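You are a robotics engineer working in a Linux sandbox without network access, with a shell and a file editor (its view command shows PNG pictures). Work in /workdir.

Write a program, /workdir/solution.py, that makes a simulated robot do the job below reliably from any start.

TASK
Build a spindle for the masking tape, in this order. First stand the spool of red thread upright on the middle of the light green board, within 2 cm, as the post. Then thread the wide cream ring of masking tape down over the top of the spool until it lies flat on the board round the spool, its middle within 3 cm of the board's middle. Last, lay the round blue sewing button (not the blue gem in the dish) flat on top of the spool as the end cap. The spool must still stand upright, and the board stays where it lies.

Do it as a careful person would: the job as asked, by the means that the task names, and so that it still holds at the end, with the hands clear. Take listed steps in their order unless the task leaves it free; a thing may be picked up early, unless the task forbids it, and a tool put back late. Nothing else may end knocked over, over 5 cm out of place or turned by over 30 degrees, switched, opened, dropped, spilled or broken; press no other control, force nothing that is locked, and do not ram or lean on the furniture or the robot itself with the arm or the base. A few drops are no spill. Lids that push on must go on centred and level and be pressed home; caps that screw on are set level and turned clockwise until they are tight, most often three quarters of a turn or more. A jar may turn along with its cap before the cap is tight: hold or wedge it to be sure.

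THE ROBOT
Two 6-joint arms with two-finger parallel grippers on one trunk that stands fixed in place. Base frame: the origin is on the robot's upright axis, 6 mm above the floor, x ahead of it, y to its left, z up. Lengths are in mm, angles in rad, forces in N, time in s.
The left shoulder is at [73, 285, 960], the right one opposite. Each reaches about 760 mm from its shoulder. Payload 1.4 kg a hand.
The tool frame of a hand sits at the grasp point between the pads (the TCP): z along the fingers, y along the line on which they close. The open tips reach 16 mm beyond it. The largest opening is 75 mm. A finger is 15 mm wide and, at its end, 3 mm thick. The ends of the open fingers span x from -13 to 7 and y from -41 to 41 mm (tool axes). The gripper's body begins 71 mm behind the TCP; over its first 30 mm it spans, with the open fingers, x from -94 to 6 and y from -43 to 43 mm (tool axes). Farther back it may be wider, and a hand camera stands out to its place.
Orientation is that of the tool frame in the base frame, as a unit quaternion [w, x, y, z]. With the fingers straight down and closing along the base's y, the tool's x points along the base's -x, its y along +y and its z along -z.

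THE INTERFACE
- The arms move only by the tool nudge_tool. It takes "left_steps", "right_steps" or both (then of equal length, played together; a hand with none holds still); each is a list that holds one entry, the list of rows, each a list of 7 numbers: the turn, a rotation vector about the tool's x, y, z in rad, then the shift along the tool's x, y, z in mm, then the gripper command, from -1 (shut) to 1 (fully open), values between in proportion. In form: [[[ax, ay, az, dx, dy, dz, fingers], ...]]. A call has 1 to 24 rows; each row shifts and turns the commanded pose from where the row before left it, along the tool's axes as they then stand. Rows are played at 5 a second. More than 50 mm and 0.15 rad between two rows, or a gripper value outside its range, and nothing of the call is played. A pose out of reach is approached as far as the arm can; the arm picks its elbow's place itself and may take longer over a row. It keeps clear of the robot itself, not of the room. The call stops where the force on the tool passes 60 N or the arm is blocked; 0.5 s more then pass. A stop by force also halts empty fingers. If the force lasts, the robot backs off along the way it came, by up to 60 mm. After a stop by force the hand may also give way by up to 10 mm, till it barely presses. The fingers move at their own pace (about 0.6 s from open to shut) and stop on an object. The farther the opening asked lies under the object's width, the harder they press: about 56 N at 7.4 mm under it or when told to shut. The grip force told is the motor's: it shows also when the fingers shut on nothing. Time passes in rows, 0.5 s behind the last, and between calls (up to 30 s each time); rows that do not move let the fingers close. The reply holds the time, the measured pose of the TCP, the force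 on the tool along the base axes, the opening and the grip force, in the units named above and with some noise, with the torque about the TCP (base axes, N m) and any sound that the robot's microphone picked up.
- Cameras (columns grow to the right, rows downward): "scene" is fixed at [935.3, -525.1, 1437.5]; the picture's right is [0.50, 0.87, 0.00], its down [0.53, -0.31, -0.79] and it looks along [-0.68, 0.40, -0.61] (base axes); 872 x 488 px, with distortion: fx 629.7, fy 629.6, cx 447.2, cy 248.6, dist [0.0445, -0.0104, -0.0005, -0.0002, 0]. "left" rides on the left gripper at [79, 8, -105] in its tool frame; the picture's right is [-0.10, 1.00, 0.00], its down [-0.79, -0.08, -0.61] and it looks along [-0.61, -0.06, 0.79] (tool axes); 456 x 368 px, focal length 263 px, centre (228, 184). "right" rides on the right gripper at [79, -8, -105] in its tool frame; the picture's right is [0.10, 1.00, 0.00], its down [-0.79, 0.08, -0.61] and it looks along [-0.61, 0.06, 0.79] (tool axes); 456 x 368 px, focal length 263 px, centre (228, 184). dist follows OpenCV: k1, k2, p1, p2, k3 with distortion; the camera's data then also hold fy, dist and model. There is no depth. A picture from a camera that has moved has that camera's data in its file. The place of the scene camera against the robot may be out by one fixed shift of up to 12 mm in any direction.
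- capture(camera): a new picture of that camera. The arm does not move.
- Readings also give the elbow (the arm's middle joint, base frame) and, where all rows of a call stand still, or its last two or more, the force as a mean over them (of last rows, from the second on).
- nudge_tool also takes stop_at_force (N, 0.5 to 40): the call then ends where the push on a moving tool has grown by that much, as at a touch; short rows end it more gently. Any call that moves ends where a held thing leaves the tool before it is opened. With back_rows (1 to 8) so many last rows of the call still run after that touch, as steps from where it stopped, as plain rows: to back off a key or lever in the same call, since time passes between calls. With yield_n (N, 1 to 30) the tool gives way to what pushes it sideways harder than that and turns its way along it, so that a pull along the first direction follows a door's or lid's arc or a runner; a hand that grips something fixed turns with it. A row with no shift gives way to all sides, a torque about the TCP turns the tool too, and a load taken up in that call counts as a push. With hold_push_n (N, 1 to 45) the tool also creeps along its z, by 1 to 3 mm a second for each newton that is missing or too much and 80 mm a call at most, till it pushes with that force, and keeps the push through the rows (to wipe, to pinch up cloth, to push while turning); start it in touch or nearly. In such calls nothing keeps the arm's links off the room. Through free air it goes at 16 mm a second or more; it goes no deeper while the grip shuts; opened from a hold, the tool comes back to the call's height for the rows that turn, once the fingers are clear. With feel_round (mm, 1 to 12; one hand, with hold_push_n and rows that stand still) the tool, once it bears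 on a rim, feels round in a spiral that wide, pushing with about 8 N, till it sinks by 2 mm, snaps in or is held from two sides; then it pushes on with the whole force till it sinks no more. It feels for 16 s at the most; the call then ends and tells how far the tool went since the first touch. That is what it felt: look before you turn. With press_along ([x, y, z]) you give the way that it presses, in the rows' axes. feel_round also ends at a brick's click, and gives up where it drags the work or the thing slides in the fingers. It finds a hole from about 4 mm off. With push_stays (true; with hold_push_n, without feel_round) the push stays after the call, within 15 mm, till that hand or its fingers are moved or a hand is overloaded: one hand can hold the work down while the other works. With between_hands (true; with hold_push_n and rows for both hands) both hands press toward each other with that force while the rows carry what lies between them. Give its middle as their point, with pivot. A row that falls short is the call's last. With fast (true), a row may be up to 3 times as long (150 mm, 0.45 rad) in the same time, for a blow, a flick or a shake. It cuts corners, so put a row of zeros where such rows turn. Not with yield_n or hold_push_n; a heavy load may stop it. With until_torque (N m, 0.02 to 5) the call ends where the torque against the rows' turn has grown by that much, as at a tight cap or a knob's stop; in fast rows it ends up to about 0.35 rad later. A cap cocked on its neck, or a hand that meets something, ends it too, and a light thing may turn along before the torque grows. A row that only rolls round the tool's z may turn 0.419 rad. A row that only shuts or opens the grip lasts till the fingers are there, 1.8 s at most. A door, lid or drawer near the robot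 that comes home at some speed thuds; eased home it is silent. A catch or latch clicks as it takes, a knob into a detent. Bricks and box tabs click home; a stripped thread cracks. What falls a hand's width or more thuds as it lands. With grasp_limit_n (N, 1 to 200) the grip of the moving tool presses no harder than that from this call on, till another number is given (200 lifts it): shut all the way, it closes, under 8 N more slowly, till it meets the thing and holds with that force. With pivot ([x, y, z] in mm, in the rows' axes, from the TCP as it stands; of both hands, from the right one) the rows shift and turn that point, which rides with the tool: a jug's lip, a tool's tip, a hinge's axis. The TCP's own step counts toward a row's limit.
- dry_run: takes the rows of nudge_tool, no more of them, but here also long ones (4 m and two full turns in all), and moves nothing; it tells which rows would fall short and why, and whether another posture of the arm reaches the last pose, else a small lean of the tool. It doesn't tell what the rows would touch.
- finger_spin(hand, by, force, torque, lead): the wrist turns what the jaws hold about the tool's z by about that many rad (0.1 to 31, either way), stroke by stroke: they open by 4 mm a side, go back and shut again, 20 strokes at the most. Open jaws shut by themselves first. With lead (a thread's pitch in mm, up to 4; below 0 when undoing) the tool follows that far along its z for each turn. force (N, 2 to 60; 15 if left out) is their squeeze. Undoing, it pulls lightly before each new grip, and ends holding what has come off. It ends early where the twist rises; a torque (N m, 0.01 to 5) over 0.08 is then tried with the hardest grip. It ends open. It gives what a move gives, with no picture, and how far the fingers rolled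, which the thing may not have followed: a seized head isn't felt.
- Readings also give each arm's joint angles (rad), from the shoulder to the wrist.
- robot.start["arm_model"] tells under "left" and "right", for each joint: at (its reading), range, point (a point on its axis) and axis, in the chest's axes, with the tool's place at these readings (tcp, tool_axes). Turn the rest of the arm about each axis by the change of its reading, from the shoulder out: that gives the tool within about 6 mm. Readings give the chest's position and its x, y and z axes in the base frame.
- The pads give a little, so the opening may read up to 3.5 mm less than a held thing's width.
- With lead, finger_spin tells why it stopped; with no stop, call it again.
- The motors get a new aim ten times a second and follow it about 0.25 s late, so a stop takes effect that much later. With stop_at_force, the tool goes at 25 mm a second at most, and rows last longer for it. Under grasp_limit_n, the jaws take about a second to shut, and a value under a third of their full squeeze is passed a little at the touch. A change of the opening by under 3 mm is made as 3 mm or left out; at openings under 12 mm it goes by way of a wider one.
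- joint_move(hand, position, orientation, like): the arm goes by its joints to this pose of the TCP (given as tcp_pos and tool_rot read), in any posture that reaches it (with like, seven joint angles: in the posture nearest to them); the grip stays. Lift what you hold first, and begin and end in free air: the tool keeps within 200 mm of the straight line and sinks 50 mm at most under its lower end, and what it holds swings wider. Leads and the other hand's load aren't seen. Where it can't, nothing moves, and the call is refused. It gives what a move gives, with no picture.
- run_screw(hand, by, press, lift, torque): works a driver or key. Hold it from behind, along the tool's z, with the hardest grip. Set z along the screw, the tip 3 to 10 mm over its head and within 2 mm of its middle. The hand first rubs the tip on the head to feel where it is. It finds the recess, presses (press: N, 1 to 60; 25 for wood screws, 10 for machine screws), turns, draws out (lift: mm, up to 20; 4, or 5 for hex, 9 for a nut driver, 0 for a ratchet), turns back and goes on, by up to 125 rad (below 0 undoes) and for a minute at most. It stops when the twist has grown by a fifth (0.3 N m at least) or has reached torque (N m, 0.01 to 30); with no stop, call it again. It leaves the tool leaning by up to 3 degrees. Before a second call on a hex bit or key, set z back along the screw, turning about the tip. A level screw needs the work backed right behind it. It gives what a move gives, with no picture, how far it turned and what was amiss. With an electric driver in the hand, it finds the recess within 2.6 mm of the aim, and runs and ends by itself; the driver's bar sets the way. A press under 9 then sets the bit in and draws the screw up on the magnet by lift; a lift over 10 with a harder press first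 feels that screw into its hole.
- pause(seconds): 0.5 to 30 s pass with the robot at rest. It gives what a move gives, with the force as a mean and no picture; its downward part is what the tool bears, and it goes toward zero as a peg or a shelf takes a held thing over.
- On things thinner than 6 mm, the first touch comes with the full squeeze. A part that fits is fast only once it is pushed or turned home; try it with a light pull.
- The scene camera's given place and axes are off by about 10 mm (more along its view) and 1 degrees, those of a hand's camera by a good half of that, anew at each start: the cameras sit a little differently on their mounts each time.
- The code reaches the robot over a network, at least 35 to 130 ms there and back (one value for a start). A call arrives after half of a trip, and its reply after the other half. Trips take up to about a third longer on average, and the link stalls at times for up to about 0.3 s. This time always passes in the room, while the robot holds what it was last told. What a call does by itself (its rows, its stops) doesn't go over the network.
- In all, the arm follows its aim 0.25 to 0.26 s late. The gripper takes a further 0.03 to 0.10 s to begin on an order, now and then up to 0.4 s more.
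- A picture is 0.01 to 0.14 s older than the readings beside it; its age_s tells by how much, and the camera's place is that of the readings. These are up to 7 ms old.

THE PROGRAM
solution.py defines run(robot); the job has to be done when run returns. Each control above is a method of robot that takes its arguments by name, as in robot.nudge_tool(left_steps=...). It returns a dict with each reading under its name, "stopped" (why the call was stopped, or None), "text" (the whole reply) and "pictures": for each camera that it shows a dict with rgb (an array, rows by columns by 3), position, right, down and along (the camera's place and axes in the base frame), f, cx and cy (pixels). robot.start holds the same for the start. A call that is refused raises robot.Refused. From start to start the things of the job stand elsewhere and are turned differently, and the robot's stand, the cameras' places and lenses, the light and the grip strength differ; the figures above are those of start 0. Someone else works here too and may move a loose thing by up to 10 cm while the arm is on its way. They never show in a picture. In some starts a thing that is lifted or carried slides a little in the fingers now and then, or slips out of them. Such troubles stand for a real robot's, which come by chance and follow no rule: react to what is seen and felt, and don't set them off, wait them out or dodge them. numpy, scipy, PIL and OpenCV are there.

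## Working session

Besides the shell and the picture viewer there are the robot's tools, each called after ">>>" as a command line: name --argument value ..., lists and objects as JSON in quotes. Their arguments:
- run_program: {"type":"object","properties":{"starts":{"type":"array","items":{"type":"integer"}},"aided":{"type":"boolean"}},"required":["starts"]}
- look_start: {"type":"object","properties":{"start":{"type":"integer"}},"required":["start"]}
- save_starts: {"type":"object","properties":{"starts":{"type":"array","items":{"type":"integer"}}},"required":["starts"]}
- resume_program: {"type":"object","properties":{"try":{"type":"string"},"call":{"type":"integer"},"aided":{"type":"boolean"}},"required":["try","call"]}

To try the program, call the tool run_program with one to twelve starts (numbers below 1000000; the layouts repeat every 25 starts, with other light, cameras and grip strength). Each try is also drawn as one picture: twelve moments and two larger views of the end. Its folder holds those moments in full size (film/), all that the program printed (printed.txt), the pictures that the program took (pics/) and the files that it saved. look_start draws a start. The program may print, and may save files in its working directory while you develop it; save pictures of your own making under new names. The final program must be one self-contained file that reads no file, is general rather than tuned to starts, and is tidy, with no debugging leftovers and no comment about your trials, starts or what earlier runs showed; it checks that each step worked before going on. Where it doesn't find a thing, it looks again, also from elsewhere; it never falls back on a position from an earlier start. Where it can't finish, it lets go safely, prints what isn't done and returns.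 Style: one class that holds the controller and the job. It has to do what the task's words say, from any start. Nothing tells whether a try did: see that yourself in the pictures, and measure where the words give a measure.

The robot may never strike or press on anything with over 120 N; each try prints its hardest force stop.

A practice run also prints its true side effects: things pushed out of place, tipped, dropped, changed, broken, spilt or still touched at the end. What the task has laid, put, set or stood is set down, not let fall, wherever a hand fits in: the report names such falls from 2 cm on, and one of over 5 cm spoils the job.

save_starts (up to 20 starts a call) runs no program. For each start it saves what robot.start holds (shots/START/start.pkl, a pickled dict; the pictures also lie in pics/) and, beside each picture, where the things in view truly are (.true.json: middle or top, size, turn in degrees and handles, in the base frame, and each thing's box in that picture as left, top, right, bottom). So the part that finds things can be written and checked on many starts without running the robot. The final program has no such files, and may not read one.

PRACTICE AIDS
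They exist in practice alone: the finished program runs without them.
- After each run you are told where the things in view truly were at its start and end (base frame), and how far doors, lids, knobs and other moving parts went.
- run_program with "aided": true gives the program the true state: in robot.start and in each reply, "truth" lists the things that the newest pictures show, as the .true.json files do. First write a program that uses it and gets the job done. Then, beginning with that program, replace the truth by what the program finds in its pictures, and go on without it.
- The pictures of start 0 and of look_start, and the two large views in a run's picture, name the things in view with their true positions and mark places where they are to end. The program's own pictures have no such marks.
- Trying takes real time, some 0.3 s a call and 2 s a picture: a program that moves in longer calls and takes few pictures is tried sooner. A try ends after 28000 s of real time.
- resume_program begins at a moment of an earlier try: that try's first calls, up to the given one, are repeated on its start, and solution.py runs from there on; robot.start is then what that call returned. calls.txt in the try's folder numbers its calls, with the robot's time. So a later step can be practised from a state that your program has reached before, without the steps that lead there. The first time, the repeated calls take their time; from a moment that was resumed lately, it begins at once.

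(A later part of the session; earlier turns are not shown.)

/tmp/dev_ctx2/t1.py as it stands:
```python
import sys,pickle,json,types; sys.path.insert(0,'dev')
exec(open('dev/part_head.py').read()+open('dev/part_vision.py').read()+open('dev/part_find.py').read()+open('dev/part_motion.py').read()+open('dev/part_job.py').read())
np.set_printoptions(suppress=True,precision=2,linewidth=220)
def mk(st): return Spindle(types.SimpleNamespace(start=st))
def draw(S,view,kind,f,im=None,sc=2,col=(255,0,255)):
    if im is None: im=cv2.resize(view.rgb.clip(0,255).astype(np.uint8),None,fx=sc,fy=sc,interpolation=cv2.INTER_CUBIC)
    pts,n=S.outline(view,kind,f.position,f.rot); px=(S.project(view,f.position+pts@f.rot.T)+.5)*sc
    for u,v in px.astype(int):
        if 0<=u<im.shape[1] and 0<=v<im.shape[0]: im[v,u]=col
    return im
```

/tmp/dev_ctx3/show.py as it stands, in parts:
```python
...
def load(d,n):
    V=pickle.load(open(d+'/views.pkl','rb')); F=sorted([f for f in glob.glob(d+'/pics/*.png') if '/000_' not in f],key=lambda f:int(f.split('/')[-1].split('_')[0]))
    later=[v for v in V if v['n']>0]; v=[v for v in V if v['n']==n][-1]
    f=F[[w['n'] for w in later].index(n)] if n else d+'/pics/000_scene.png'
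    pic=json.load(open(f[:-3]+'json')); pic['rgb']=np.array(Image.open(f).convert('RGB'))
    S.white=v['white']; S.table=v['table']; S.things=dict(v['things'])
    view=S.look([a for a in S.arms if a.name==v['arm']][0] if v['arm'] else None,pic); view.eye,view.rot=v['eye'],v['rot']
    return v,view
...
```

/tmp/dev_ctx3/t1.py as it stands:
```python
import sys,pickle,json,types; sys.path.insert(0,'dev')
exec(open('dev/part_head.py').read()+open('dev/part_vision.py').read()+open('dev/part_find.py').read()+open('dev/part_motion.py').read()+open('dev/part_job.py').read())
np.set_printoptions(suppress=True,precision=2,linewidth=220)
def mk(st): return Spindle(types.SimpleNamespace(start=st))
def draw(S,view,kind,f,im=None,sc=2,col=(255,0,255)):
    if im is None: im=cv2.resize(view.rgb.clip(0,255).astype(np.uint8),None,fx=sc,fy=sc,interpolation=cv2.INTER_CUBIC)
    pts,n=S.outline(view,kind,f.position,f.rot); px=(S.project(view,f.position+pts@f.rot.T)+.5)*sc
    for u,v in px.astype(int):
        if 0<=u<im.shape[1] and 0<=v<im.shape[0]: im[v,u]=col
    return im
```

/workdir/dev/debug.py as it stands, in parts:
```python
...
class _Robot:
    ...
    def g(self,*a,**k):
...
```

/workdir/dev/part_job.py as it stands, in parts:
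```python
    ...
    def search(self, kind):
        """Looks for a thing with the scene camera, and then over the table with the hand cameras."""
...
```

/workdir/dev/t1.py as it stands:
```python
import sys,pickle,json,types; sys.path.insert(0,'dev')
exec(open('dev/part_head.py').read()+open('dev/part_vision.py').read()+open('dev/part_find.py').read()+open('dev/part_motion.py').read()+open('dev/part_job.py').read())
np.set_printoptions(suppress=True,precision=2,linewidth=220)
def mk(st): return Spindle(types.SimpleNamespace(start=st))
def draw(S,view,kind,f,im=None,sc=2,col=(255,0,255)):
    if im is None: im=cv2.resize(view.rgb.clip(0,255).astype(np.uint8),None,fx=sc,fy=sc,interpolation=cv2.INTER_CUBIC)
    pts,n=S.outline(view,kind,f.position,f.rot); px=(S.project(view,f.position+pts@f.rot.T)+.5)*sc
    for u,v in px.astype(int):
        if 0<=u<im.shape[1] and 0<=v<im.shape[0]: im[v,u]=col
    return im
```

```bash
cd /workdir && cut -c1-200 runs/013_start33/trace.txt | grep -v "settle" | sed 's/^ *//' | awk 'NR<75 || NR>150'
```

```text
#1 look -> view1 spool[104.0 -222.0 -0.5] t0 tape[28.0 -394.0 -0.5] t0 button[-111.0 125.0 0.3] t0
#1 fit board -> <[512.8 -6.5 781.2] tilt 1.5 s1.00/1.00> 
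#1 sight(view1, spool) -> <[616.1 -226.7 781.6] tilt 0.0 s0.89/0.89> 
#1 sight(view1, button) -> <[399.6 118.1 781.3] tilt 0.0 s1.00/1.00> 
#1 sight(view1, tape) -> <[549.0 -393.0 795.3] tilt 0.0 s0.90/0.90> 
#1 t0 transfer(spool)
#1 plan(spool, [616.1 -226.7 781.6], [512.8 -6.5 785.2]) -> (right, 0.42, -1.00) 
#1 t0 calibrate(right)
#3 travel(left, [299.9 300.0 974.2], R(p2.9), pace=40) -> None calls 1 err [-1.152 1.396 0.098]
#4 travel(right, [393.8 -73.9 995.2], R(p17.7), pace=40) -> None calls 1 err [-0.419 -0.286 -1.504]
#5 look -> view5 spool[616.8 -228.5 780.7] t0 tape[540.8 -400.5 780.7] t0 button[401.8 118.5 781.5] t0
#5 fit board -> <[519.2 10.1 787.3] tilt 4.3 s0.98/0.95> 
#5 solve_errors -> [-2.2, 1.2, -1.1, 3.8, -1.0, 3.8, 0.0, -0.0, 0.0, 7.1, 6.1, 10.6, -1.2, 5.3, 2.8] misfit 2.8 n 1 tips 1 
#6 travel(right, [472.8 -63.4 952.9], R(p10.0), pace=40) -> None calls 1 err [0.256 0.057 0.002]
#7 look -> view7 spool[616.8 -228.5 780.7] t0 tape[540.8 -400.5 780.7] t0 button[401.8 118.5 781.5] t0
#7 fit board -> <[515.4 -10.5 780.2] tilt 0.5 s1.00/0.65> 
#7 solve_errors -> [2.2, 0.7, 0.4, 2.8, -0.2, 7.8, -0.4, 0.2, 0.2, 25.5, -20.4, 11.7, -0.6, 5.8, 3.1] misfit 4.3 n 2 tips 2 
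#8 travel(right, [368.4 -16.4 952.7], R(p26.3), pace=40) -> None calls 1 err [-0.052 0.658 0.471]
#9 look -> view9 spool[616.8 -228.5 780.7] t0 tape[540.8 -400.5 780.7] t0 button[401.8 118.5 781.5] t0
#9 fit board -> <[512.7 -5.2 783.4] tilt 1.3 s0.99/0.98> 
#9 solve_errors -> [1.2, 0.9, -0.6, 3.0, -0.7, 6.6, 0.1, 1.2, 1.0, 21.5, -14.5, 14.7, -0.5, 6.7, 3.3] misfit 4.5 n 3 tips 3 
#10 travel(right, [409.5 -63.8 910.9], R(p30.9), pace=40) -> None calls 1 err [0.486 -0.294 0.692]
#11 look -> view11 spool[616.8 -228.5 780.7] t0 tape[540.8 -400.5 780.7] t0 button[401.8 118.5 781.5] t0
#11 fit board -> <[511.0 -8.0 781.6] tilt 0.5 s0.98/0.82> 
#11 solve_errors -> [0.6, -0.0, -2.1, 4.6, -0.9, 5.9, 0.7, 1.5, 1.1, 20.0, -9.7, 6.2, -0.6, 7.2, 3.1] misfit 4.5 n 4 tips 4 
#12 travel(right, [477.3 -19.8 902.5], R(p10.0), pace=40) -> None calls 1 err [-1.655 1.027 -1.524]
#13 look -> view13 spool[616.8 -228.5 780.7] t0 tape[540.8 -400.5 780.7] t0 button[401.8 118.5 781.5] t0
#13 fit board -> <[519.5 -2.5 788.6] tilt 1.6 s0.99/0.69> 
#13 solve_errors -> [0.7, 0.5, -3.2, 3.3, -1.3, 5.6, 2.8, 3.0, -2.6, 14.6, -14.7, 19.5, -0.0, 8.9, 3.3] misfit 32.0 n 5 tips 5 
#13 t18 free_hands()
#13 t18 transfer(spool)
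#13 plan(spool, [616.1 -226.7 781.6], [512.8 -6.5 785.2]) -> (right, 0.38, -1.00) 
#13 t18 pick(right, spool, 0.38, -1.00)
#15 travel(right, [569.3 -232.9 925.4], R(p22.0), clearance=10, pace=30) -> None calls 1 err [-1.6 -4.0 -2.5]
#16 look -> view16 spool[616.8 -228.5 780.7] t0 tape[540.8 -400.5 780.7] t0 button[401.8 118.5 781.5] t0
#16 sight(view16, spool, [616.1 -226.7 781.6], 140, False) -> <[620.2 -230.2 778.0] tilt 0.0 s0.86/0.86> 
#17 travel(right, [599.4 -232.8 856.9], R(p22.0), clearance=10, pace=12) -> None calls 1 err [1.669 0.171 -0.585]
#18 look -> view18 spool[616.8 -228.5 780.7] t0 tape[540.8 -400.5 780.7] t0 button[401.8 118.5 781.5] t0
#18 sight(view18, spool, [620.2 -230.2 778.0], 140, False) -> <[617.8 -230.0 773.5] tilt 0.0 s0.89/0.89> 
#19 move(right, [604.4 -231.7 839.8], R(p22.0), tolerance=4) -> None calls 1 err [1.870 -0.105 1.238]
#20 move(right, [615.6 -230.3 806.0], R(p22.0), tolerance=2.50) -> None calls 1 err [0.324 -0.574 0.414]
#21 look -> view21 spool[616.8 -228.5 780.7] t0 tape[540.8 -400.5 780.7] t0 button[401.8 118.5 781.5] t0
#21 sight(view21, spool, [617.8 -230.0 773.5], 140, False) -> <[614.9 -230.5 773.8] tilt 0.0 s0.92/0.90> 
#22 grip(right, 22.00) -> 26.50 
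#23 move(right, [615.9 -230.9 836.4], R(p22.4)) -> None calls 1 err [0.2 0.1 -3.2]
#24 look -> view24 spool[612.8 -229.5 805.7] t1 tape[540.8 -400.5 780.7] t0 button[401.8 118.5 781.5] t0
#24 fit spool -> <[612.7 -230.9 797.9] tilt 2.5 s1.00/0.78> 
#24 check_held(right) -> view24 tool [16.4 0.2 31.5] world <[612.7 -230.9 797.9] tilt 2.5> w 26.5
#24 t34 stand_spool(right)
#25 travel(right, [515.8 -4.8 846.6], R(p22.0), clearance=16, pace=18) -> None calls 1 err [-4.4 -0.6 -4.1]
#26 look -> view26 spool[514.8 -6.5 813.7] t2 tape[540.8 -400.5 780.7] t0 button[401.8 118.5 781.5] t0
#26 fit spool -> <[508.0 -7.3 806.8] tilt 4.4 s0.93/0.72> 
#26 check_held(right) -> view26 tool [16.4 0.2 32.0] world <[508.0 -7.3 806.8] tilt 4.4> w 26.5
#26 fit board -> <[507.4 -7.0 772.6] tilt 0.9 s0.89/0.17> 
#26 board_stays(view26) -> True 
#28 move(right, [515.6 -4.9 831.0], R(p22.0), tolerance=4) -> None calls 2 err [0.4 -0.2 3.1]
#29 look -> view29 spool[518.8 -4.5 805.7] t1 tape[540.8 -400.5 780.7] t0 button[401.8 118.5 781.5] t0
#29 fit spool -> <[513.6 -6.5 798.1] tilt 3.0 s0.93/0.72> 
#29 check_held(right) -> view29 tool [16.2 0.2 32.3] world <[513.6 -6.5 798.1] tilt 3.0> w 26.5
#30 move(right, [516.0 -5.1 820.2], R(p22.2), pace=4) -> None calls 1 err [-2.380 -2.848 -1.765]
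#36 lower(right, 821.22) -> None calls 7 at [518.2 -2.5 811.3] F [3.3, 1.7, 6.1] lag [-0.003 0.016 0.026 -0.022 -0.002 -0.001]
#39 move(right, [500.9 -13.9 856.3], R(p22.2)) -> None calls 1 err [0.015 -0.862 -1.995]
#39 t52 inspect(right, (spool))
#40 move(right, [498.3 -16.4 871.2], R(p21.8), pace=15) -> None calls 1 err [-1.450 0.078 -0.113]
#41 travel(right, [474.7 -21.5 905.1], R(p17.7), pace=40) -> None calls 1 err [0.183 -0.021 0.923]
#42 look -> view42 spool[522.8 -2.5 784.7] t0 tape[540.8 -400.5 780.7] t0 button[401.8 118.5 781.5] t0
#42 fit board -> <[508.6 -6.7 775.6] tilt 0.4 s0.99/0.60> 
#42 board_stays(view42) -> True 
#42 sight(view42, spool, [512.8 -6.5 785.2]) -> <[524.6 -0.8 785.1] tilt 0.0 s0.85/0.85> 
#42 t55 free_hands()
#42 t55 transfer(spool)
#42 plan(spool, [524.6 -0.8 785.1], [512.8 -6.5 785.2]) -> (right, 0.38, -1.00) 
#42 t55 pick(right, spool, 0.38, -1.00)
#44 travel(right, [484.9 -26.4 928.9], R(p22.0), clearance=10, pace=30) -> None calls 1 err [-0.970 -0.776 0.198]
#98 sight(view98, tape, [520.1 -4.0 785.3]) -> <[516.8 -4.1 786.3] tilt 0.0 s0.83/0.83> 
#98 t125 free_hands()
#98 t125 transfer(button)
#98 plan(button, [399.6 118.1 781.3], [520.1 -4.0 828.3]) -> (right, 0.38, 1.00) 
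#98 t125 pick(right, button, 0.38, 1.00)
#100 travel(right, [369.4 81.0 909.7], R(p22.0), clearance=10, pace=30) -> None calls 1 err [1.396 2.544 0.643]
#101 look -> view101 spool[517.8 -5.5 784.7] t0 tape[515.8 -4.5 784.7] t0 button[401.8 118.5 781.5] t0
#101 sight(view101, button, [399.6 118.1 781.3], 140, False) -> <[394.1 116.4 779.9] tilt 0.0 s1.00/1.00> 
#102 travel(right, [380.6 99.6 843.3], R(p22.0), clearance=10, pace=12) -> None calls 1 err [0.344 0.093 -1.915]
#103 look -> view103 spool[517.8 -5.5 784.7] t0 tape[515.8 -4.5 784.7] t0 button[401.8 118.5 781.5] t0
#103 sight(view103, button, [394.1 116.4 779.9], 140, False) -> <[390.5 114.3 777.6] tilt 0.0 s1.00/1.00> 
#104 move(right, [381.7 103.3 828.5], R(p22.0), tolerance=4) -> None calls 1 err [1.975 1.098 2.636]
#107 move(right, [388.7 112.1 800.7], R(p22.0), tolerance=2.50) -> None calls 3 err [-0.126 0.343 -2.517]
#108 move(right, [388.6 112.4 793.7], R(p22.3), pace=4) -> None calls 1 err [0.758 1.034 1.297]
#113 lower(right, 794.71, patience=5) -> None calls 6 at [389.0 112.9 790.9] F [1.6, 2.3, 5.8] lag [0.001 0.020 0.033 -0.042 -0.001 0.001]
#114 look -> view114 spool[517.8 -5.5 784.7] t0 tape[515.8 -4.5 784.7] t0 button[401.8 118.5 781.5] t0
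#114 sight(view114, button, [390.5 114.3 773.8], 140, True) -> <[389.8 112.6 773.7] tilt 0.0 s1.00/0.51> 
#121 look -> view121 spool[517.8 -4.5 784.7] t0 tape[515.8 -4.5 784.7] t0 button[401.8 118.5 781.5] t0
#121 sight(view121, button, [389.8 112.6 773.8], 140, True) -> <[390.6 111.9 773.8] tilt 0.0 s1.00/0.55> 
#122 grip(right, 18.00) -> 20.70 
#123 move(right, [389.2 111.4 821.0], R(p24.3)) -> None calls 1 err [1.8 0.4 4.5]
#124 look -> view124 spool[517.8 -4.5 784.7] t0 tape[515.8 -4.5 784.7] t0 button[399.8 119.5 813.5] t1
#124 fit button -> <[392.2 113.6 808.3] tilt 1.3 s1.00/0.74> 
#124 check_held(right) -> view124 tool [5.0 0.1 16.6] world <[392.2 113.6 808.3] tilt 1.3> w 20.7
#124 t153 lay_button(right)
#125 travel(right, [518.9 -5.0 861.5], R(p22.0), clearance=16, pace=18) -> None calls 1 err [-0.056 -0.649 1.550]
#126 look -> view126 spool[517.8 -4.5 784.7] t0 tape[515.8 -4.5 784.7] t0 button[524.8 -1.5 854.5] t2
#126 fit button -> <[520.6 -4.4 845.4] tilt 3.2 s1.00/0.89> 
#126 check_held(right) -> view126 tool [4.7 0.2 17.2] world <[520.6 -4.4 845.4] tilt 3.2> w 20.7
#126 sight(view126, spool, [520.1 -4.0 785.2], within=12) -> <[509.7 -10.7 783.7] tilt 0.0 s0.83/0.81> 
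#127 move(right, [508.1 -12.0 851.4], R(p22.0), tolerance=1.80, pace=4) -> None calls 1 err [-0.499 -0.770 -0.760]
#128 look -> view128 spool[517.8 -4.5 784.7] t0 tape[515.8 -4.5 784.7] t0 button[512.8 -9.5 839.5] t2
#128 fit button -> <[509.7 -11.3 832.7] tilt 2.9 s0.90/0.83> 
#128 check_held(right) -> view128 tool [4.4 0.1 17.7] world <[509.7 -11.3 832.7] tilt 2.9> w 20.7
#128 sight(view128, spool, [509.7 -10.7 785.2], within=12) -> <[510.8 -10.1 784.3] tilt 0.0 s0.88/0.86> 
#132 move(right, [508.7 -11.6 847.8], R(p22.0), tolerance=1.80, pace=4) -> None calls 4 err [0.683 0.928 0.822]
#133 look -> view133 spool[517.8 -4.5 784.7] t0 tape[515.8 -4.5 784.7] t0 button[515.8 -7.5 838.5] t2
#133 fit button -> <[511.9 -8.9 830.4] tilt 3.1 s1.00/0.91> 
#133 check_held(right) -> view133 tool [4.2 0.1 18.0] world <[511.9 -8.9 830.4] tilt 3.1> w 20.7
#133 sight(view133, spool, [510.8 -10.1 785.2], within=12) -> <[509.1 -9.6 783.8] tilt 0.0 s0.88/0.82> 
#135 move(right, [495.2 -20.5 897.7], R(p22.7)) -> None calls 1 err [-0.198 1.294 0.491]
#135 t166 inspect(right, (spool, tape, button))
#136 travel(right, [474.7 -21.5 905.1], R(p17.7), pace=40) -> None calls 1 err [1.3 0.1 4.2]
#137 look -> view137 spool[517.8 -4.5 784.7] t0 tape[515.8 -4.5 784.7] t0 button[515.8 -7.5 828.5] t0
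#137 fit board -> <[508.8 -7.4 774.5] tilt 0.7 s0.92/0.53> 
#137 board_stays(view137) -> True 
#137 sight(view137, spool, [512.8 -6.5 785.2]) -> <[519.9 -4.2 785.4] tilt 0.0 s0.78/0.76> 
#137 sight(view137, tape, [519.9 -4.2 785.4]) -> <[516.9 -4.1 786.2] tilt 0.0 s0.82/0.82> 
#137 sight(view137, button, [519.9 -4.2 828.4]) -> <[517.2 -6.7 827.7] tilt 0.0 s0.88/0.88> 
#137 t167 free_hands()
#138 travel(right, [314.5 -314.7 993.7], R(p2.9), pace=40) -> None calls 1 err [-2.317 0.713 -0.199]
```

```bash
cd /workdir && python dev/show.py 2 runs/013_start33 11 13 42 137 && ls runs/013_start33/pics | head -20 && cat runs/013_start33/pics/*013*.json | head -c 900; grep -E "^(11|12) " runs/013_start33/moves.txt; grep -h "misfit.* n 5" runs/013*/trace.txt runs/010*/trace.txt | sed 's/.*misfit/misfit/' | tr '\n' ';'
```

```text
000_left.json
000_left.png
000_right.json
000_right.png
000_scene.json
000_scene.png
001_scene.json
001_scene.png
006_right.json
006_right.png
008_right.json
008_right.png
011_right.json
011_right.png
013_right.json
013_right.png
015_right.json
015_right.png
019_right.json
019_right.png
{"position": [313.1, -133.4, 950.4], "right": [-0.658, 0.7419, -0.1293], "down": [0.1444, 0.2929, 0.9452], "along": [0.7391, 0.6032, -0.2998], "f": 262.7, "cx": 228.0, "cy": 184.0, "age_s": 0.103}12 t17.8 right 5 g1.00 [475.9, -10.1, 895.1] w 75.0 ff 0.0 F [-10.9, -7.3, -2.3]
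misfit 4.1 n 5 tips 5 ;misfit 7.7 n 5 tips 5 ;misfit 11.0 n 5 tips 5 ;misfit 8.1 n 5 tips 5 ;misfit 10.3 n 5 tips 5 ;misfit 6.9 n 5 tips 5 ;misfit 3.6 n 5 tips 5 ;misfit 3.4 n 5 tips 5 ;misfit 6.8 n 5 tips 5 ;misfit 5.6 n 5 tips 5 ;misfit 7.5 n 5 tips 5 ;misfit 9.3 n 5 tips 5 ;misfit 2.3 n 5 tips 4 ;misfit 38.5 n 5 tips 5 ;misfit 32.0 n 5 tips 5 ;misfit 6.8 n 5 tips 5 ;misfit 5.3 n 5 tips 5 ;misfit 7.0 n 5 tips 5 ;misfit 7.9 n 5 tips 5 ;misfit 15.8 n 5 tips 5 ;misfit 3.1 n 5 tips 5 ;misfit 10.3 n 5 tips 5 ;misfit 6.5 n 5 tips 5 ;misfit 12.4 n 5 tips 5 ;misfit 6.1 n 5 tips 4 ;misfit 3.6 n 5 tips 5 ;misfit 14.5 n 5 tips 5 ;misfit 10.8 n 5 tips 5 ;misfit 7.9 n 5 tips 5 ;misfit 4.6 n 5 tips 5 ;misfit 5.2 n 5 tips 5 ;misfit 12.0 n 5 tips 4 ;misfit 6.6 n 5 tips 5 ;misfit 6.5 n 5 tips 5 ;misfit 12.4 n 5 tips 5 ;misfit 5.2 n 5 tips 5 ;misfit 10.7 n 5 tips 5 ;misfit 8.3 n 5 tips 2 ;misfit 3.3 n 5 tips 4 ;misfit 45.0 n 5 tips 5 ;misfit 12.4 n 5 tips 5 ;misfit 29.4 n 5 tips 5 ;
```

View /tmp/m.png

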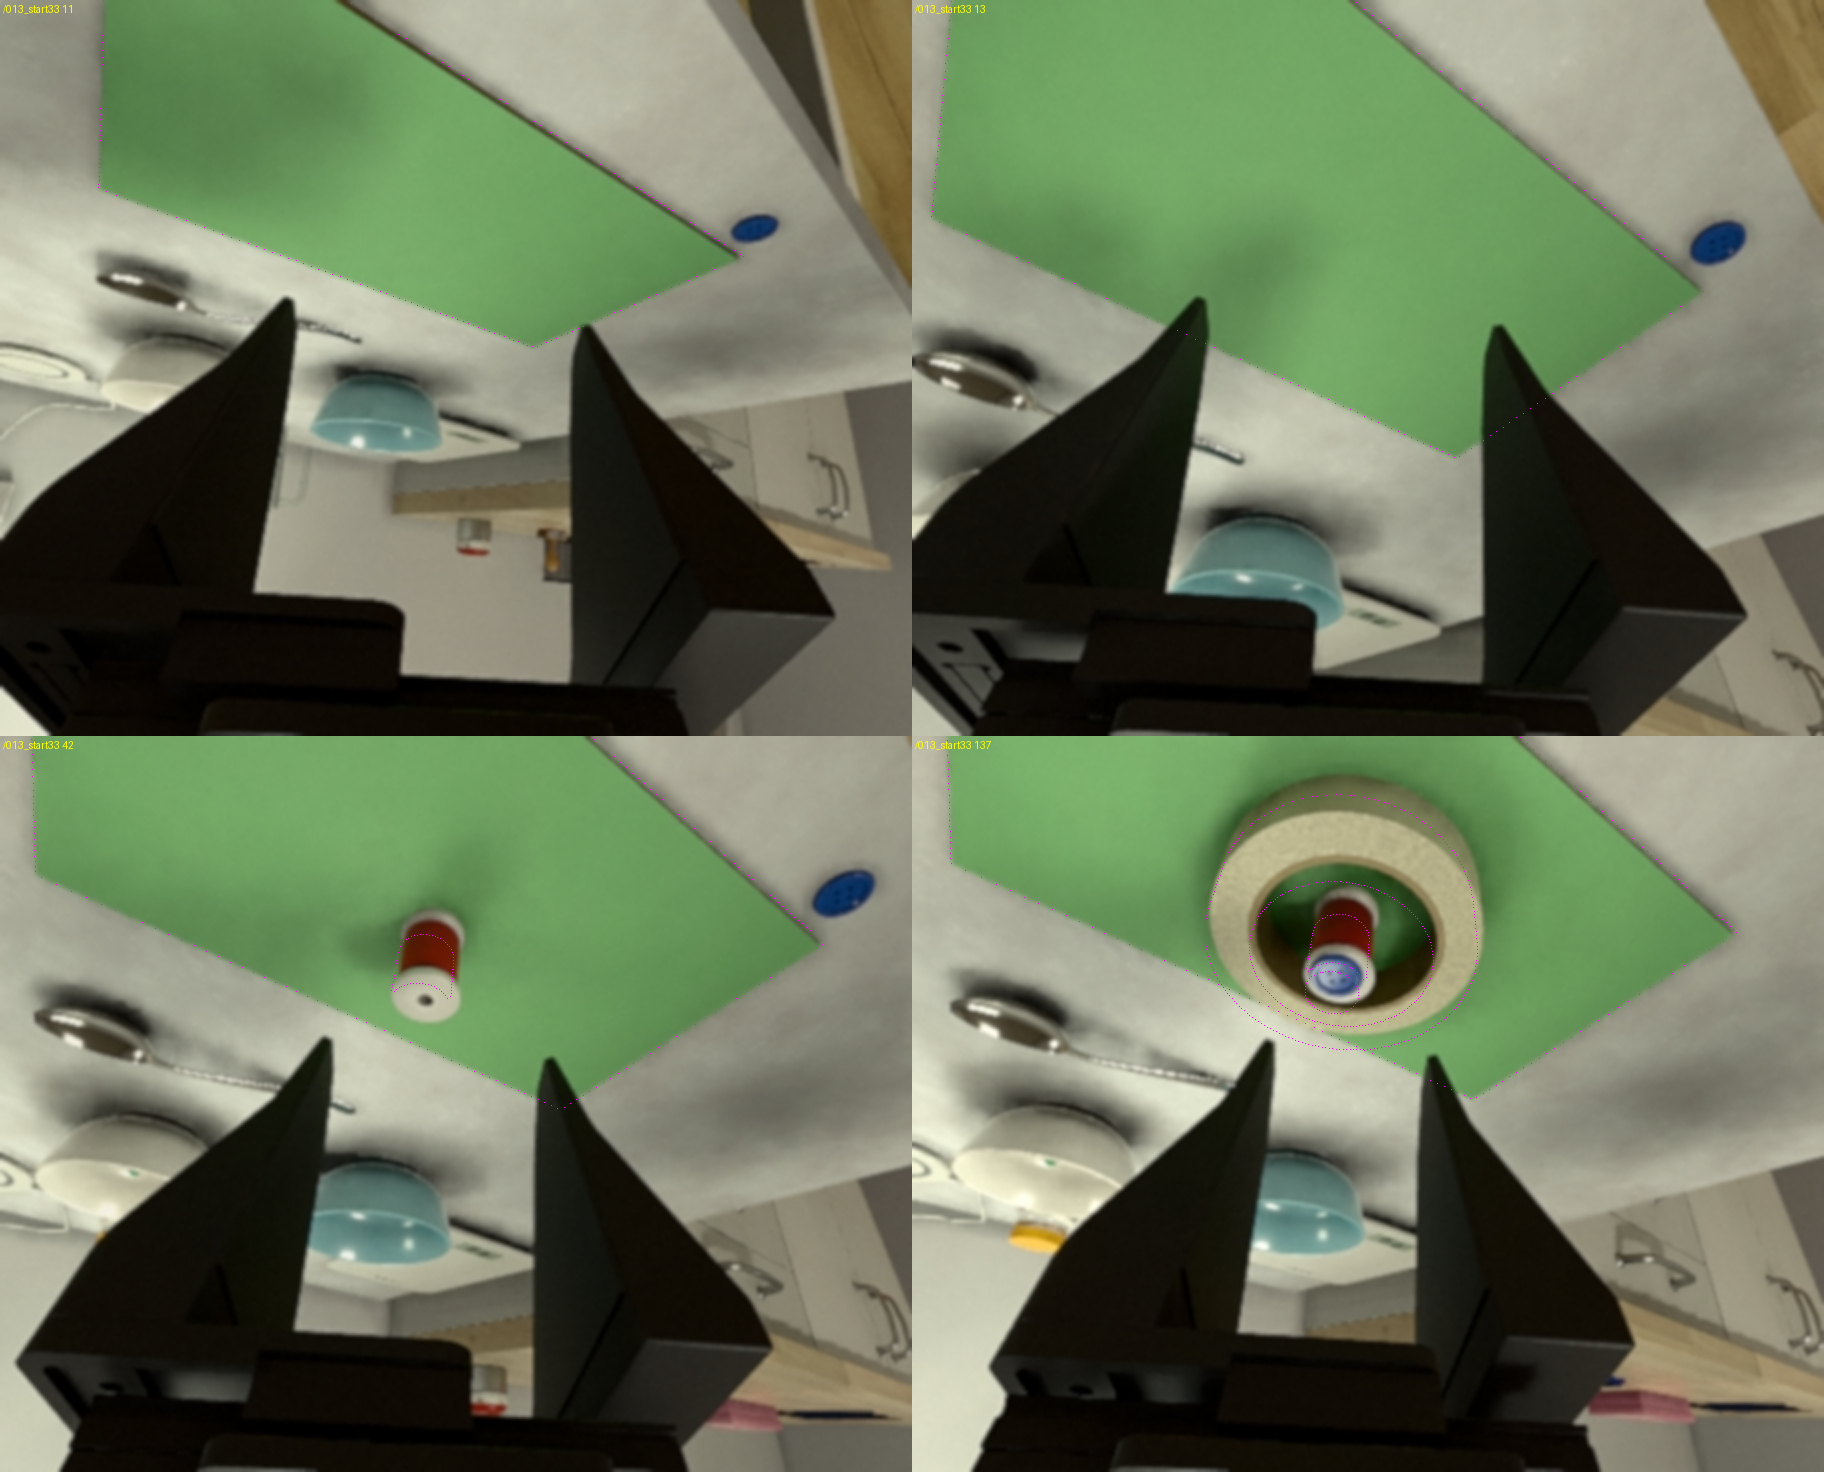

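```bash
cd /workdir && python - <<'EOF'
import glob,re
for d in sorted(glob.glob('runs/013_*')+glob.glob('runs/010_*')):
    out=[]; 
    for l in open(d+'/trace.txt'):
        m=re.search(r'travel\((\w+).*R\(p([\d.]+)\)',l)
        if m: p=m[2]; a=m[1]
        m=re.search(r'fit board -> <.* tilt ([\d.]+)',l)
        if m: t=m[1]
        m=re.search(r'solve_errors -> (\[.*\]) misfit (\S+) n (\d)',l)
        if m:
            out.append('p%4s t%4s m%5s'%(p,t,m[2]))
            if m[3]=='5': print(d[5:].ljust(12),a[0],' | '.join(out),eval(m[1])[6:9]); out=[]
EOF
```

```text
010_start10  r p17.7 t 3.1 m  2.5 | p12.0 t 0.5 m  1.6 | p28.3 t 0.5 m  2.3 | p32.9 t 0.3 m  2.6 | p10.0 t 0.4 m 12.4 [0.0, -2.1, -0.1]
010_start10  l p13.7 t 1.6 m  6.7 | p 4.0 t 0.2 m  4.3 | p20.3 t 0.1 m  6.1 | p26.9 t 0.3 m  6.5 | p 2.0 t 0.2 m  6.1 [1.2, -0.3, 1.7]
010_start11  r p19.7 t 2.1 m  2.5 | p10.0 t 0.1 m  1.8 | p26.3 t 1.2 m  4.3 | p32.9 t 0.2 m  4.2 | p10.0 t 0.2 m  3.6 [0.2, 0.7, 1.3]
010_start11  l p15.7 t 4.2 m  3.3 | p 4.0 t 0.3 m  2.3 | p20.3 t 0.4 m  5.6 | p24.9 t 0.8 m  9.1 | p 0.0 t 0.4 m 14.5 [0.3, 0.8, -0.1]
010_start12  r p19.7 t 3.4 m  4.4 | p 8.0 t 1.4 m  8.1 | p24.3 t 0.8 m 12.3 | p28.9 t 0.7 m 11.9 | p 4.0 t 0.5 m 10.8 [3.0, -0.6, 0.2]
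010_start13  r p17.7 t 0.2 m  5.3 | p12.0 t 0.5 m  7.6 | p28.3 t 1.2 m  6.5 | p32.9 t 0.7 m  9.3 | p12.0 t 0.2 m  7.9 [1.0, 1.7, 0.7]
010_start13  l p11.7 t 1.4 m  1.1 | p 2.0 t 0.4 m  2.2 | p16.3 t 0.7 m  3.4 | p22.9 t 0.3 m  3.2 | p 0.0 t 0.7 m  4.6 [0.7, 0.3, 1.3]
010_start2   r p17.7 t 1.3 m  1.0 | p 8.0 t 0.3 m  0.6 | p24.3 t 1.1 m  3.2 | p28.9 t 0.8 m  6.1 | p 6.0 t 0.4 m  5.2 [1.6, -0.4, 0.9]
010_start2   l p17.7 t 0.7 m  3.3 | p10.0 t 0.9 m  3.2 | p24.3 t 0.4 m  6.0 | p30.9 t 0.4 m  7.3 | p 6.0 t 1.3 m 12.0 [1.6, -0.3, 2.0]
010_start3   r p27.7 t 2.4 m  3.1 | p24.0 t 0.3 m  3.1 | p38.3 t 0.6 m  3.8 | p42.9 t 0.4 m  5.1 | p24.0 t 0.4 m  6.6 [-0.5, 0.2, 1.7]
010_start3   l p23.7 t 2.4 m  1.7 | p20.0 t 0.5 m  1.5 | p32.3 t 0.6 m  2.7 | p38.9 t 0.1 m  2.3 | p18.0 t 0.6 m  6.5 [-0.1, -1.2, 0.3]
010_start4   r p17.7 t 5.3 m  3.4 | p 6.0 t 1.0 m  6.9 | p24.3 t 1.0 m  7.9 | p28.9 t 1.5 m 13.3 | p 8.0 t 0.3 m 12.4 [2.4, 2.8, -0.6]
010_start5   r p19.7 t 3.8 m 10.9 | p 8.0 t 0.1 m  5.5 | p26.3 t 0.6 m  5.0 | p30.9 t 0.0 m  4.9 | p 6.0 t 0.3 m  5.2 [1.5, 0.9, 0.2]
010_start5   l p19.7 t 5.4 m  3.4 | p10.0 t 1.4 m  4.9 | p26.3 t 1.1 m  6.7 | p30.9 t 0.3 m  7.3 | p 8.0 t 0.4 m 10.7 [2.0, -2.2, 1.4]
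010_start6   r p31.7 t 1.6 m  1.5 | p32.0 t 1.2 m  2.0 | p46.3 t 0.5 m  4.3 | p52.9 t 0.3 m  4.4 | p34.0 t 0.8 m  8.3 [0.1, 0.1, 2.0]
010_start7   r p19.7 t 3.4 m  0.1 | p16.0 t 0.5 m  1.7 | p30.3 t 0.5 m  2.6 | p36.9 t 0.2 m  2.6 | p16.0 t 0.3 m  3.3 [1.3, -0.3, 0.6]
010_start7   l p23.7 t 5.9 m  1.8 | p20.0 t 0.4 m  3.8 | p32.3 t 0.3 m  4.3 | p38.9 t 0.2 m  5.4 | p18.0 t 0.0 m 45.0 [2.0, 0.6, 0.6]
010_start8   r p17.7 t 3.3 m  1.5 | p12.0 t 0.1 m  2.5 | p26.3 t 1.0 m  3.4 | p32.9 t 0.4 m  3.9 | p10.0 t 0.8 m 12.4 [0.9, 3.1, -0.3]
010_start9   r p25.7 t 3.0 m  6.3 | p20.0 t 0.7 m  5.5 | p34.3 t 1.2 m  7.4 | p40.9 t 0.3 m  9.6 | p20.0 t 1.2 m 29.4 [2.8, 3.0, 2.3]
013_start0   r p13.7 t 2.2 m  1.7 | p 0.0 t 0.3 m  2.0 | p18.3 t 0.6 m  3.4 | p22.9 t 0.1 m  3.9 | p 0.0 t 0.5 m  4.1 [0.4, 0.8, -0.2]
013_start0   l p13.7 t 1.1 m  0.9 | p 6.0 t 0.8 m  3.2 | p20.3 t 0.2 m  9.0 | p26.9 t 0.1 m  6.9 | p 2.0 t 0.1 m  7.7 [1.4, -0.8, 1.5]
013_start1   r p19.7 t 3.8 m  2.4 | p 8.0 t 0.7 m  2.2 | p24.3 t 0.1 m  3.7 | p28.9 t 0.2 m  4.4 | p 6.0 t 0.2 m 11.0 [0.4, 3.0, -2.6]
013_start1   l p17.7 t 1.5 m  7.2 | p12.0 t 1.0 m  5.1 | p26.3 t 0.3 m  7.1 | p32.9 t 0.5 m  6.7 | p12.0 t 0.4 m  8.1 [1.4, -0.3, 1.7]
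013_start12  r p19.7 t 3.3 m  4.5 | p 8.0 t 1.5 m  7.3 | p24.3 t 0.9 m  9.9 | p28.9 t 0.4 m 11.3 | p 4.0 t 0.6 m 10.3 [2.6, 0.4, 0.4]
013_start12  l p21.7 t 2.0 m  4.3 | p12.0 t 1.6 m  5.8 | p24.3 t 0.8 m  5.8 | p30.9 t 0.5 m  6.6 | p 8.0 t 0.2 m  6.9 [1.1, 1.0, -0.0]
013_start14  r p23.7 t 2.7 m  2.5 | p20.0 t 0.6 m  2.6 | p36.3 t 0.3 m  2.7 | p40.9 t 0.4 m  2.9 | p22.0 t 0.5 m  3.6 [0.8, 0.8, -0.3]
013_start14  l p21.7 t 1.2 m  4.3 | p14.0 t 0.5 m  2.8 | p28.3 t 0.6 m  3.3 | p34.9 t 0.2 m  3.3 | p12.0 t 0.4 m  3.4 [1.2, 0.2, 0.3]
013_start27  r p15.7 t 1.2 m  5.4 | p 6.0 t 1.0 m  5.0 | p24.3 t 0.6 m  4.3 | p28.9 t 0.2 m  4.1 | p 6.0 t 0.3 m  6.8 [0.9, 1.0, 0.3]
013_start27  l p15.7 t 1.5 m  2.8 | p 8.0 t 0.3 m  3.6 | p24.3 t 0.6 m  4.5 | p30.9 t 0.6 m  6.0 | p 8.0 t 0.4 m  5.6 [0.7, -0.4, 2.2]
013_start3   r p27.7 t 2.3 m  2.7 | p24.0 t 0.2 m  3.9 | p38.3 t 1.1 m  6.6 | p42.9 t 0.6 m  8.8 | p24.0 t 0.2 m  7.5 [0.3, -0.3, 0.3]
013_start3   l p23.7 t 2.4 m  1.7 | p20.0 t 0.3 m  1.6 | p32.3 t 0.8 m  4.2 | p38.9 t 0.2 m  3.5 | p18.0 t 0.6 m  9.3 [-0.2, -0.1, 1.1]
013_start32  r p23.7 t 3.7 m  1.0 | p16.0 t 0.3 m  1.6 | p30.3 t 0.3 m  2.3 | p36.9 t 0.2 m  2.6 | p16.0 t 0.1 m  2.3 [0.2, 0.5, 0.6]
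013_start32  l p25.7 t 6.2 m  4.2 | p20.0 t 0.4 m  3.0 | p30.3 t 0.3 m  3.2 | p38.9 t 0.1 m  4.0 | p18.0 t 0.2 m 38.5 [2.1, 1.6, 1.0]
013_start33  r p17.7 t 4.3 m  2.8 | p10.0 t 0.5 m  4.3 | p26.3 t 1.3 m  4.5 | p30.9 t 0.5 m  4.5 | p10.0 t 1.6 m 32.0 [2.8, 3.0, -2.6]
013_start36  r p19.7 t 1.3 m  2.2 | p12.0 t 0.8 m 11.3 | p26.3 t 0.5 m  7.9 | p32.9 t 0.5 m  8.0 | p10.0 t 0.2 m  6.8 [-1.0, -0.5, 0.5]
013_start36  l p17.7 t 4.0 m  2.7 | p 6.0 t 0.7 m  2.4 | p20.3 t 0.6 m  3.7 | p24.9 t 0.7 m  5.5 | p 2.0 t 0.3 m  5.3 [0.7, -0.8, 0.5]
013_start38  r p19.7 t 0.2 m  1.6 | p12.0 t 0.9 m  1.7 | p28.3 t 0.4 m  3.5 | p32.9 t 0.1 m  8.6 | p12.0 t 0.1 m  7.0 [-0.2, 1.4, 0.9]
013_start38  l p13.7 t 1.9 m  2.3 | p 2.0 t 1.1 m  7.2 | p18.3 t 0.5 m  6.9 | p22.9 t 0.7 m  7.6 | p 0.0 t 0.7 m  7.9 [0.2, 0.6, 1.2]
013_start4   r p17.7 t 5.3 m  3.4 | p 6.0 t 0.9 m  7.5 | p24.3 t 1.0 m  7.6 | p28.9 t 1.5 m 15.6 | p 8.0 t 0.4 m 15.8 [2.3, 3.1, -0.6]
013_start4   l p11.7 t 2.8 m  1.9 | p 2.0 t 0.1 m  1.4 | p18.3 t 0.5 m  2.7 | p22.9 t 0.3 m  2.2 | p 0.0 t 0.2 m  3.1 [-0.3, 0.3, -0.0]
013_start9   r p25.7 t 2.9 m  6.3 | p20.0 t 0.8 m  5.5 | p36.3 t 1.5 m  8.8 | p40.9 t 0.3 m  9.6 | p20.0 t 0.1 m 10.3 [0.2, 1.9, 1.6]
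013_start9   l p23.7 t 2.1 m  7.9 | p18.0 t 0.6 m  5.5 | p30.3 t 0.8 m  6.0 | p36.9 t 0.3 m  6.2 | p16.0 t 0.4 m  6.5 [1.0, 0.5, 1.1]
```

```bash
cd /workdir && cat > dev/x3.py <<'EOF'
import glob,re,json,pickle,sys,numpy as np
np.set_printoptions(suppress=True,precision=1,linewidth=200)
for d in sorted(sum([glob.glob('runs/%s*'%a) for a in sys.argv[1:]],[])):
    M={}
    for l in open(d+'/moves.txt'):
        m=re.match(r'(\d+) t\S+ (\w+) (\d+) g(\S+) (\[.*?\]) w',l); M[int(m[1])]=np.array(eval(m[5]))
    V=[v for v in pickle.load(open(d+'/views.pkl','rb')) if v['n']>0]
    F=sorted([f for f in glob.glob(d+'/pics/*.json') if '/000_' not in f and 'true' not in f],key=lambda f:int(f.split('/')[-1].split('_')[0]))
    rows={}
    for v,f in zip(V,F):
        if not v['arm'] or v['n']-1 not in M: continue
        p=json.load(open(f)); C=np.array([p['right'],p['down'],p['along']])
        rows.setdefault(v['arm'],[]).append((v['n'],C@(M[v['n']-1]-p['position'])))
    for a,r in rows.items():
        med=np.median([x[1] for x in r],0)
        print(d[5:],a,len(r),' '.join('%d:%.1f'%(n,np.linalg.norm(x-med)) for n,x in r if np.linalg.norm(x-med)>0.5))
EOF
python dev/x3.py 013; grep -B2 -A1 "misfit 38.5" runs/013_start32/trace.txt | cut -c1-150;  grep -B2 -A1 "misfit 45.0" runs/010_start7/trace.txt | cut -c1-150; head -3 runs/013_start32/trace.txt | cut -c1-150;  head -3 runs/010_start7/trace.txt | cut -c1-150
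```

```text
013_start0 right 19 
013_start0 left 18 72:0.7
013_start1 right 19 11:0.5 13:0.5 24:0.9
013_start1 left 20 77:0.7 84:0.5
013_start12 right 20 16:0.5
013_start12 left 26 173:0.5
013_start14 right 21 13:0.6 21:0.7 24:0.7
013_start14 left 16 
013_start27 right 20 
013_start27 left 19 89:0.6
013_start3 right 19 48:0.6
013_start3 left 24 85:4.2 87:1.0 90:0.5
013_start32 right 21 13:0.6 31:0.6 33:0.5 35:1.1 57:0.5 64:0.6
013_start32 left 15 85:0.5
013_start33 right 35 83:0.8
013_start36 right 19 34:0.5 46:0.5
013_start36 left 15 83:0.8
013_start38 right 19 
013_start38 left 14 73:0.7
013_start4 right 20 5:0.8 7:0.6 16:0.7
013_start4 left 14 
013_start9 right 19 13:0.9 16:0.6
013_start9 left 21 
    #87 look -> view87 spool[564.1 -39.0 814.4] t0 tape[568.1 -29.0 814.4] t0 button[580.1 238.0 811.2] t0
    #87 fit board -> <[574.6 -34.7 811.2] tilt 0.2 s0.93/0.65> 
    #87 solve_errors -> [2.6, -0.5, -2.3, 5.9, 0.5, 6.2, 2.1, 1.6, 1.0, 31.8, 10.5, 29.7, -2.5, -4.5, -5.5] misfit 38.5 n 5 tips 5 
  #87 t115 inspect(left, (spool, tape))
    #113 look -> view113 spool[579.1 -29.2 779.9] t0 tape[582.1 -21.2 779.9] t0 button[588.1 241.8 776.7] t0
    #113 fit board -> <[582.9 -29.7 775.2] tilt 0.0 s0.92/0.63> 
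    #113 solve_errors -> [3.7, -0.3, -1.7, 5.9, 0.9, 6.6, 2.0, 0.6, 0.6, 44.5, 22.1, -4.2, -4.6, -1.3, -1.6] misfit 45.0 n 5 tips 5 
  #113 t154 inspect(left, (spool, tape))
#1 look -> view1 spool[75.0 -353.0 -0.5] t0 tape[-54.0 -240.0 -0.5] t0 button[16.0 275.0 0.3] t0
#1 fit board -> <[564.1 -37.0 810.9] tilt 1.9 s0.99/0.92> 
#1 sight(view1, spool) -> <[637.9 -387.5 811.1] tilt 0.0 s0.93/0.93> 
#1 look -> view1 spool[75.0 -353.0 -0.5] t0 tape[-54.0 -240.0 -0.5] t0 button[16.0 275.0 0.3] t0
#1 fit board -> <[572.1 -33.2 776.4] tilt 1.2 s1.00/1.00> 
#1 sight(view1, tape) -> <[513.4 -272.8 781.5] tilt 0.0 s0.74/0.73> 
```

```bash
cd /workdir && python dev/show.py 2 runs/013_start32 85 87 runs/010_start9 11 13; grep -B1 "n 5 tips" runs/010_start9/trace.txt | cut -c1-150
```

```text
    #13 fit board -> <[585.8 3.6 815.1] tilt 1.2 s0.97/0.52> 
    #13 solve_errors -> [1.5, -0.8, -5.4, 5.2, -0.3, -2.0, 2.8, 3.0, 2.3, 27.7, -31.6, 21.2, -9.3, 6.1, 5.5] misfit 29.4 n 5 tips 5 
```

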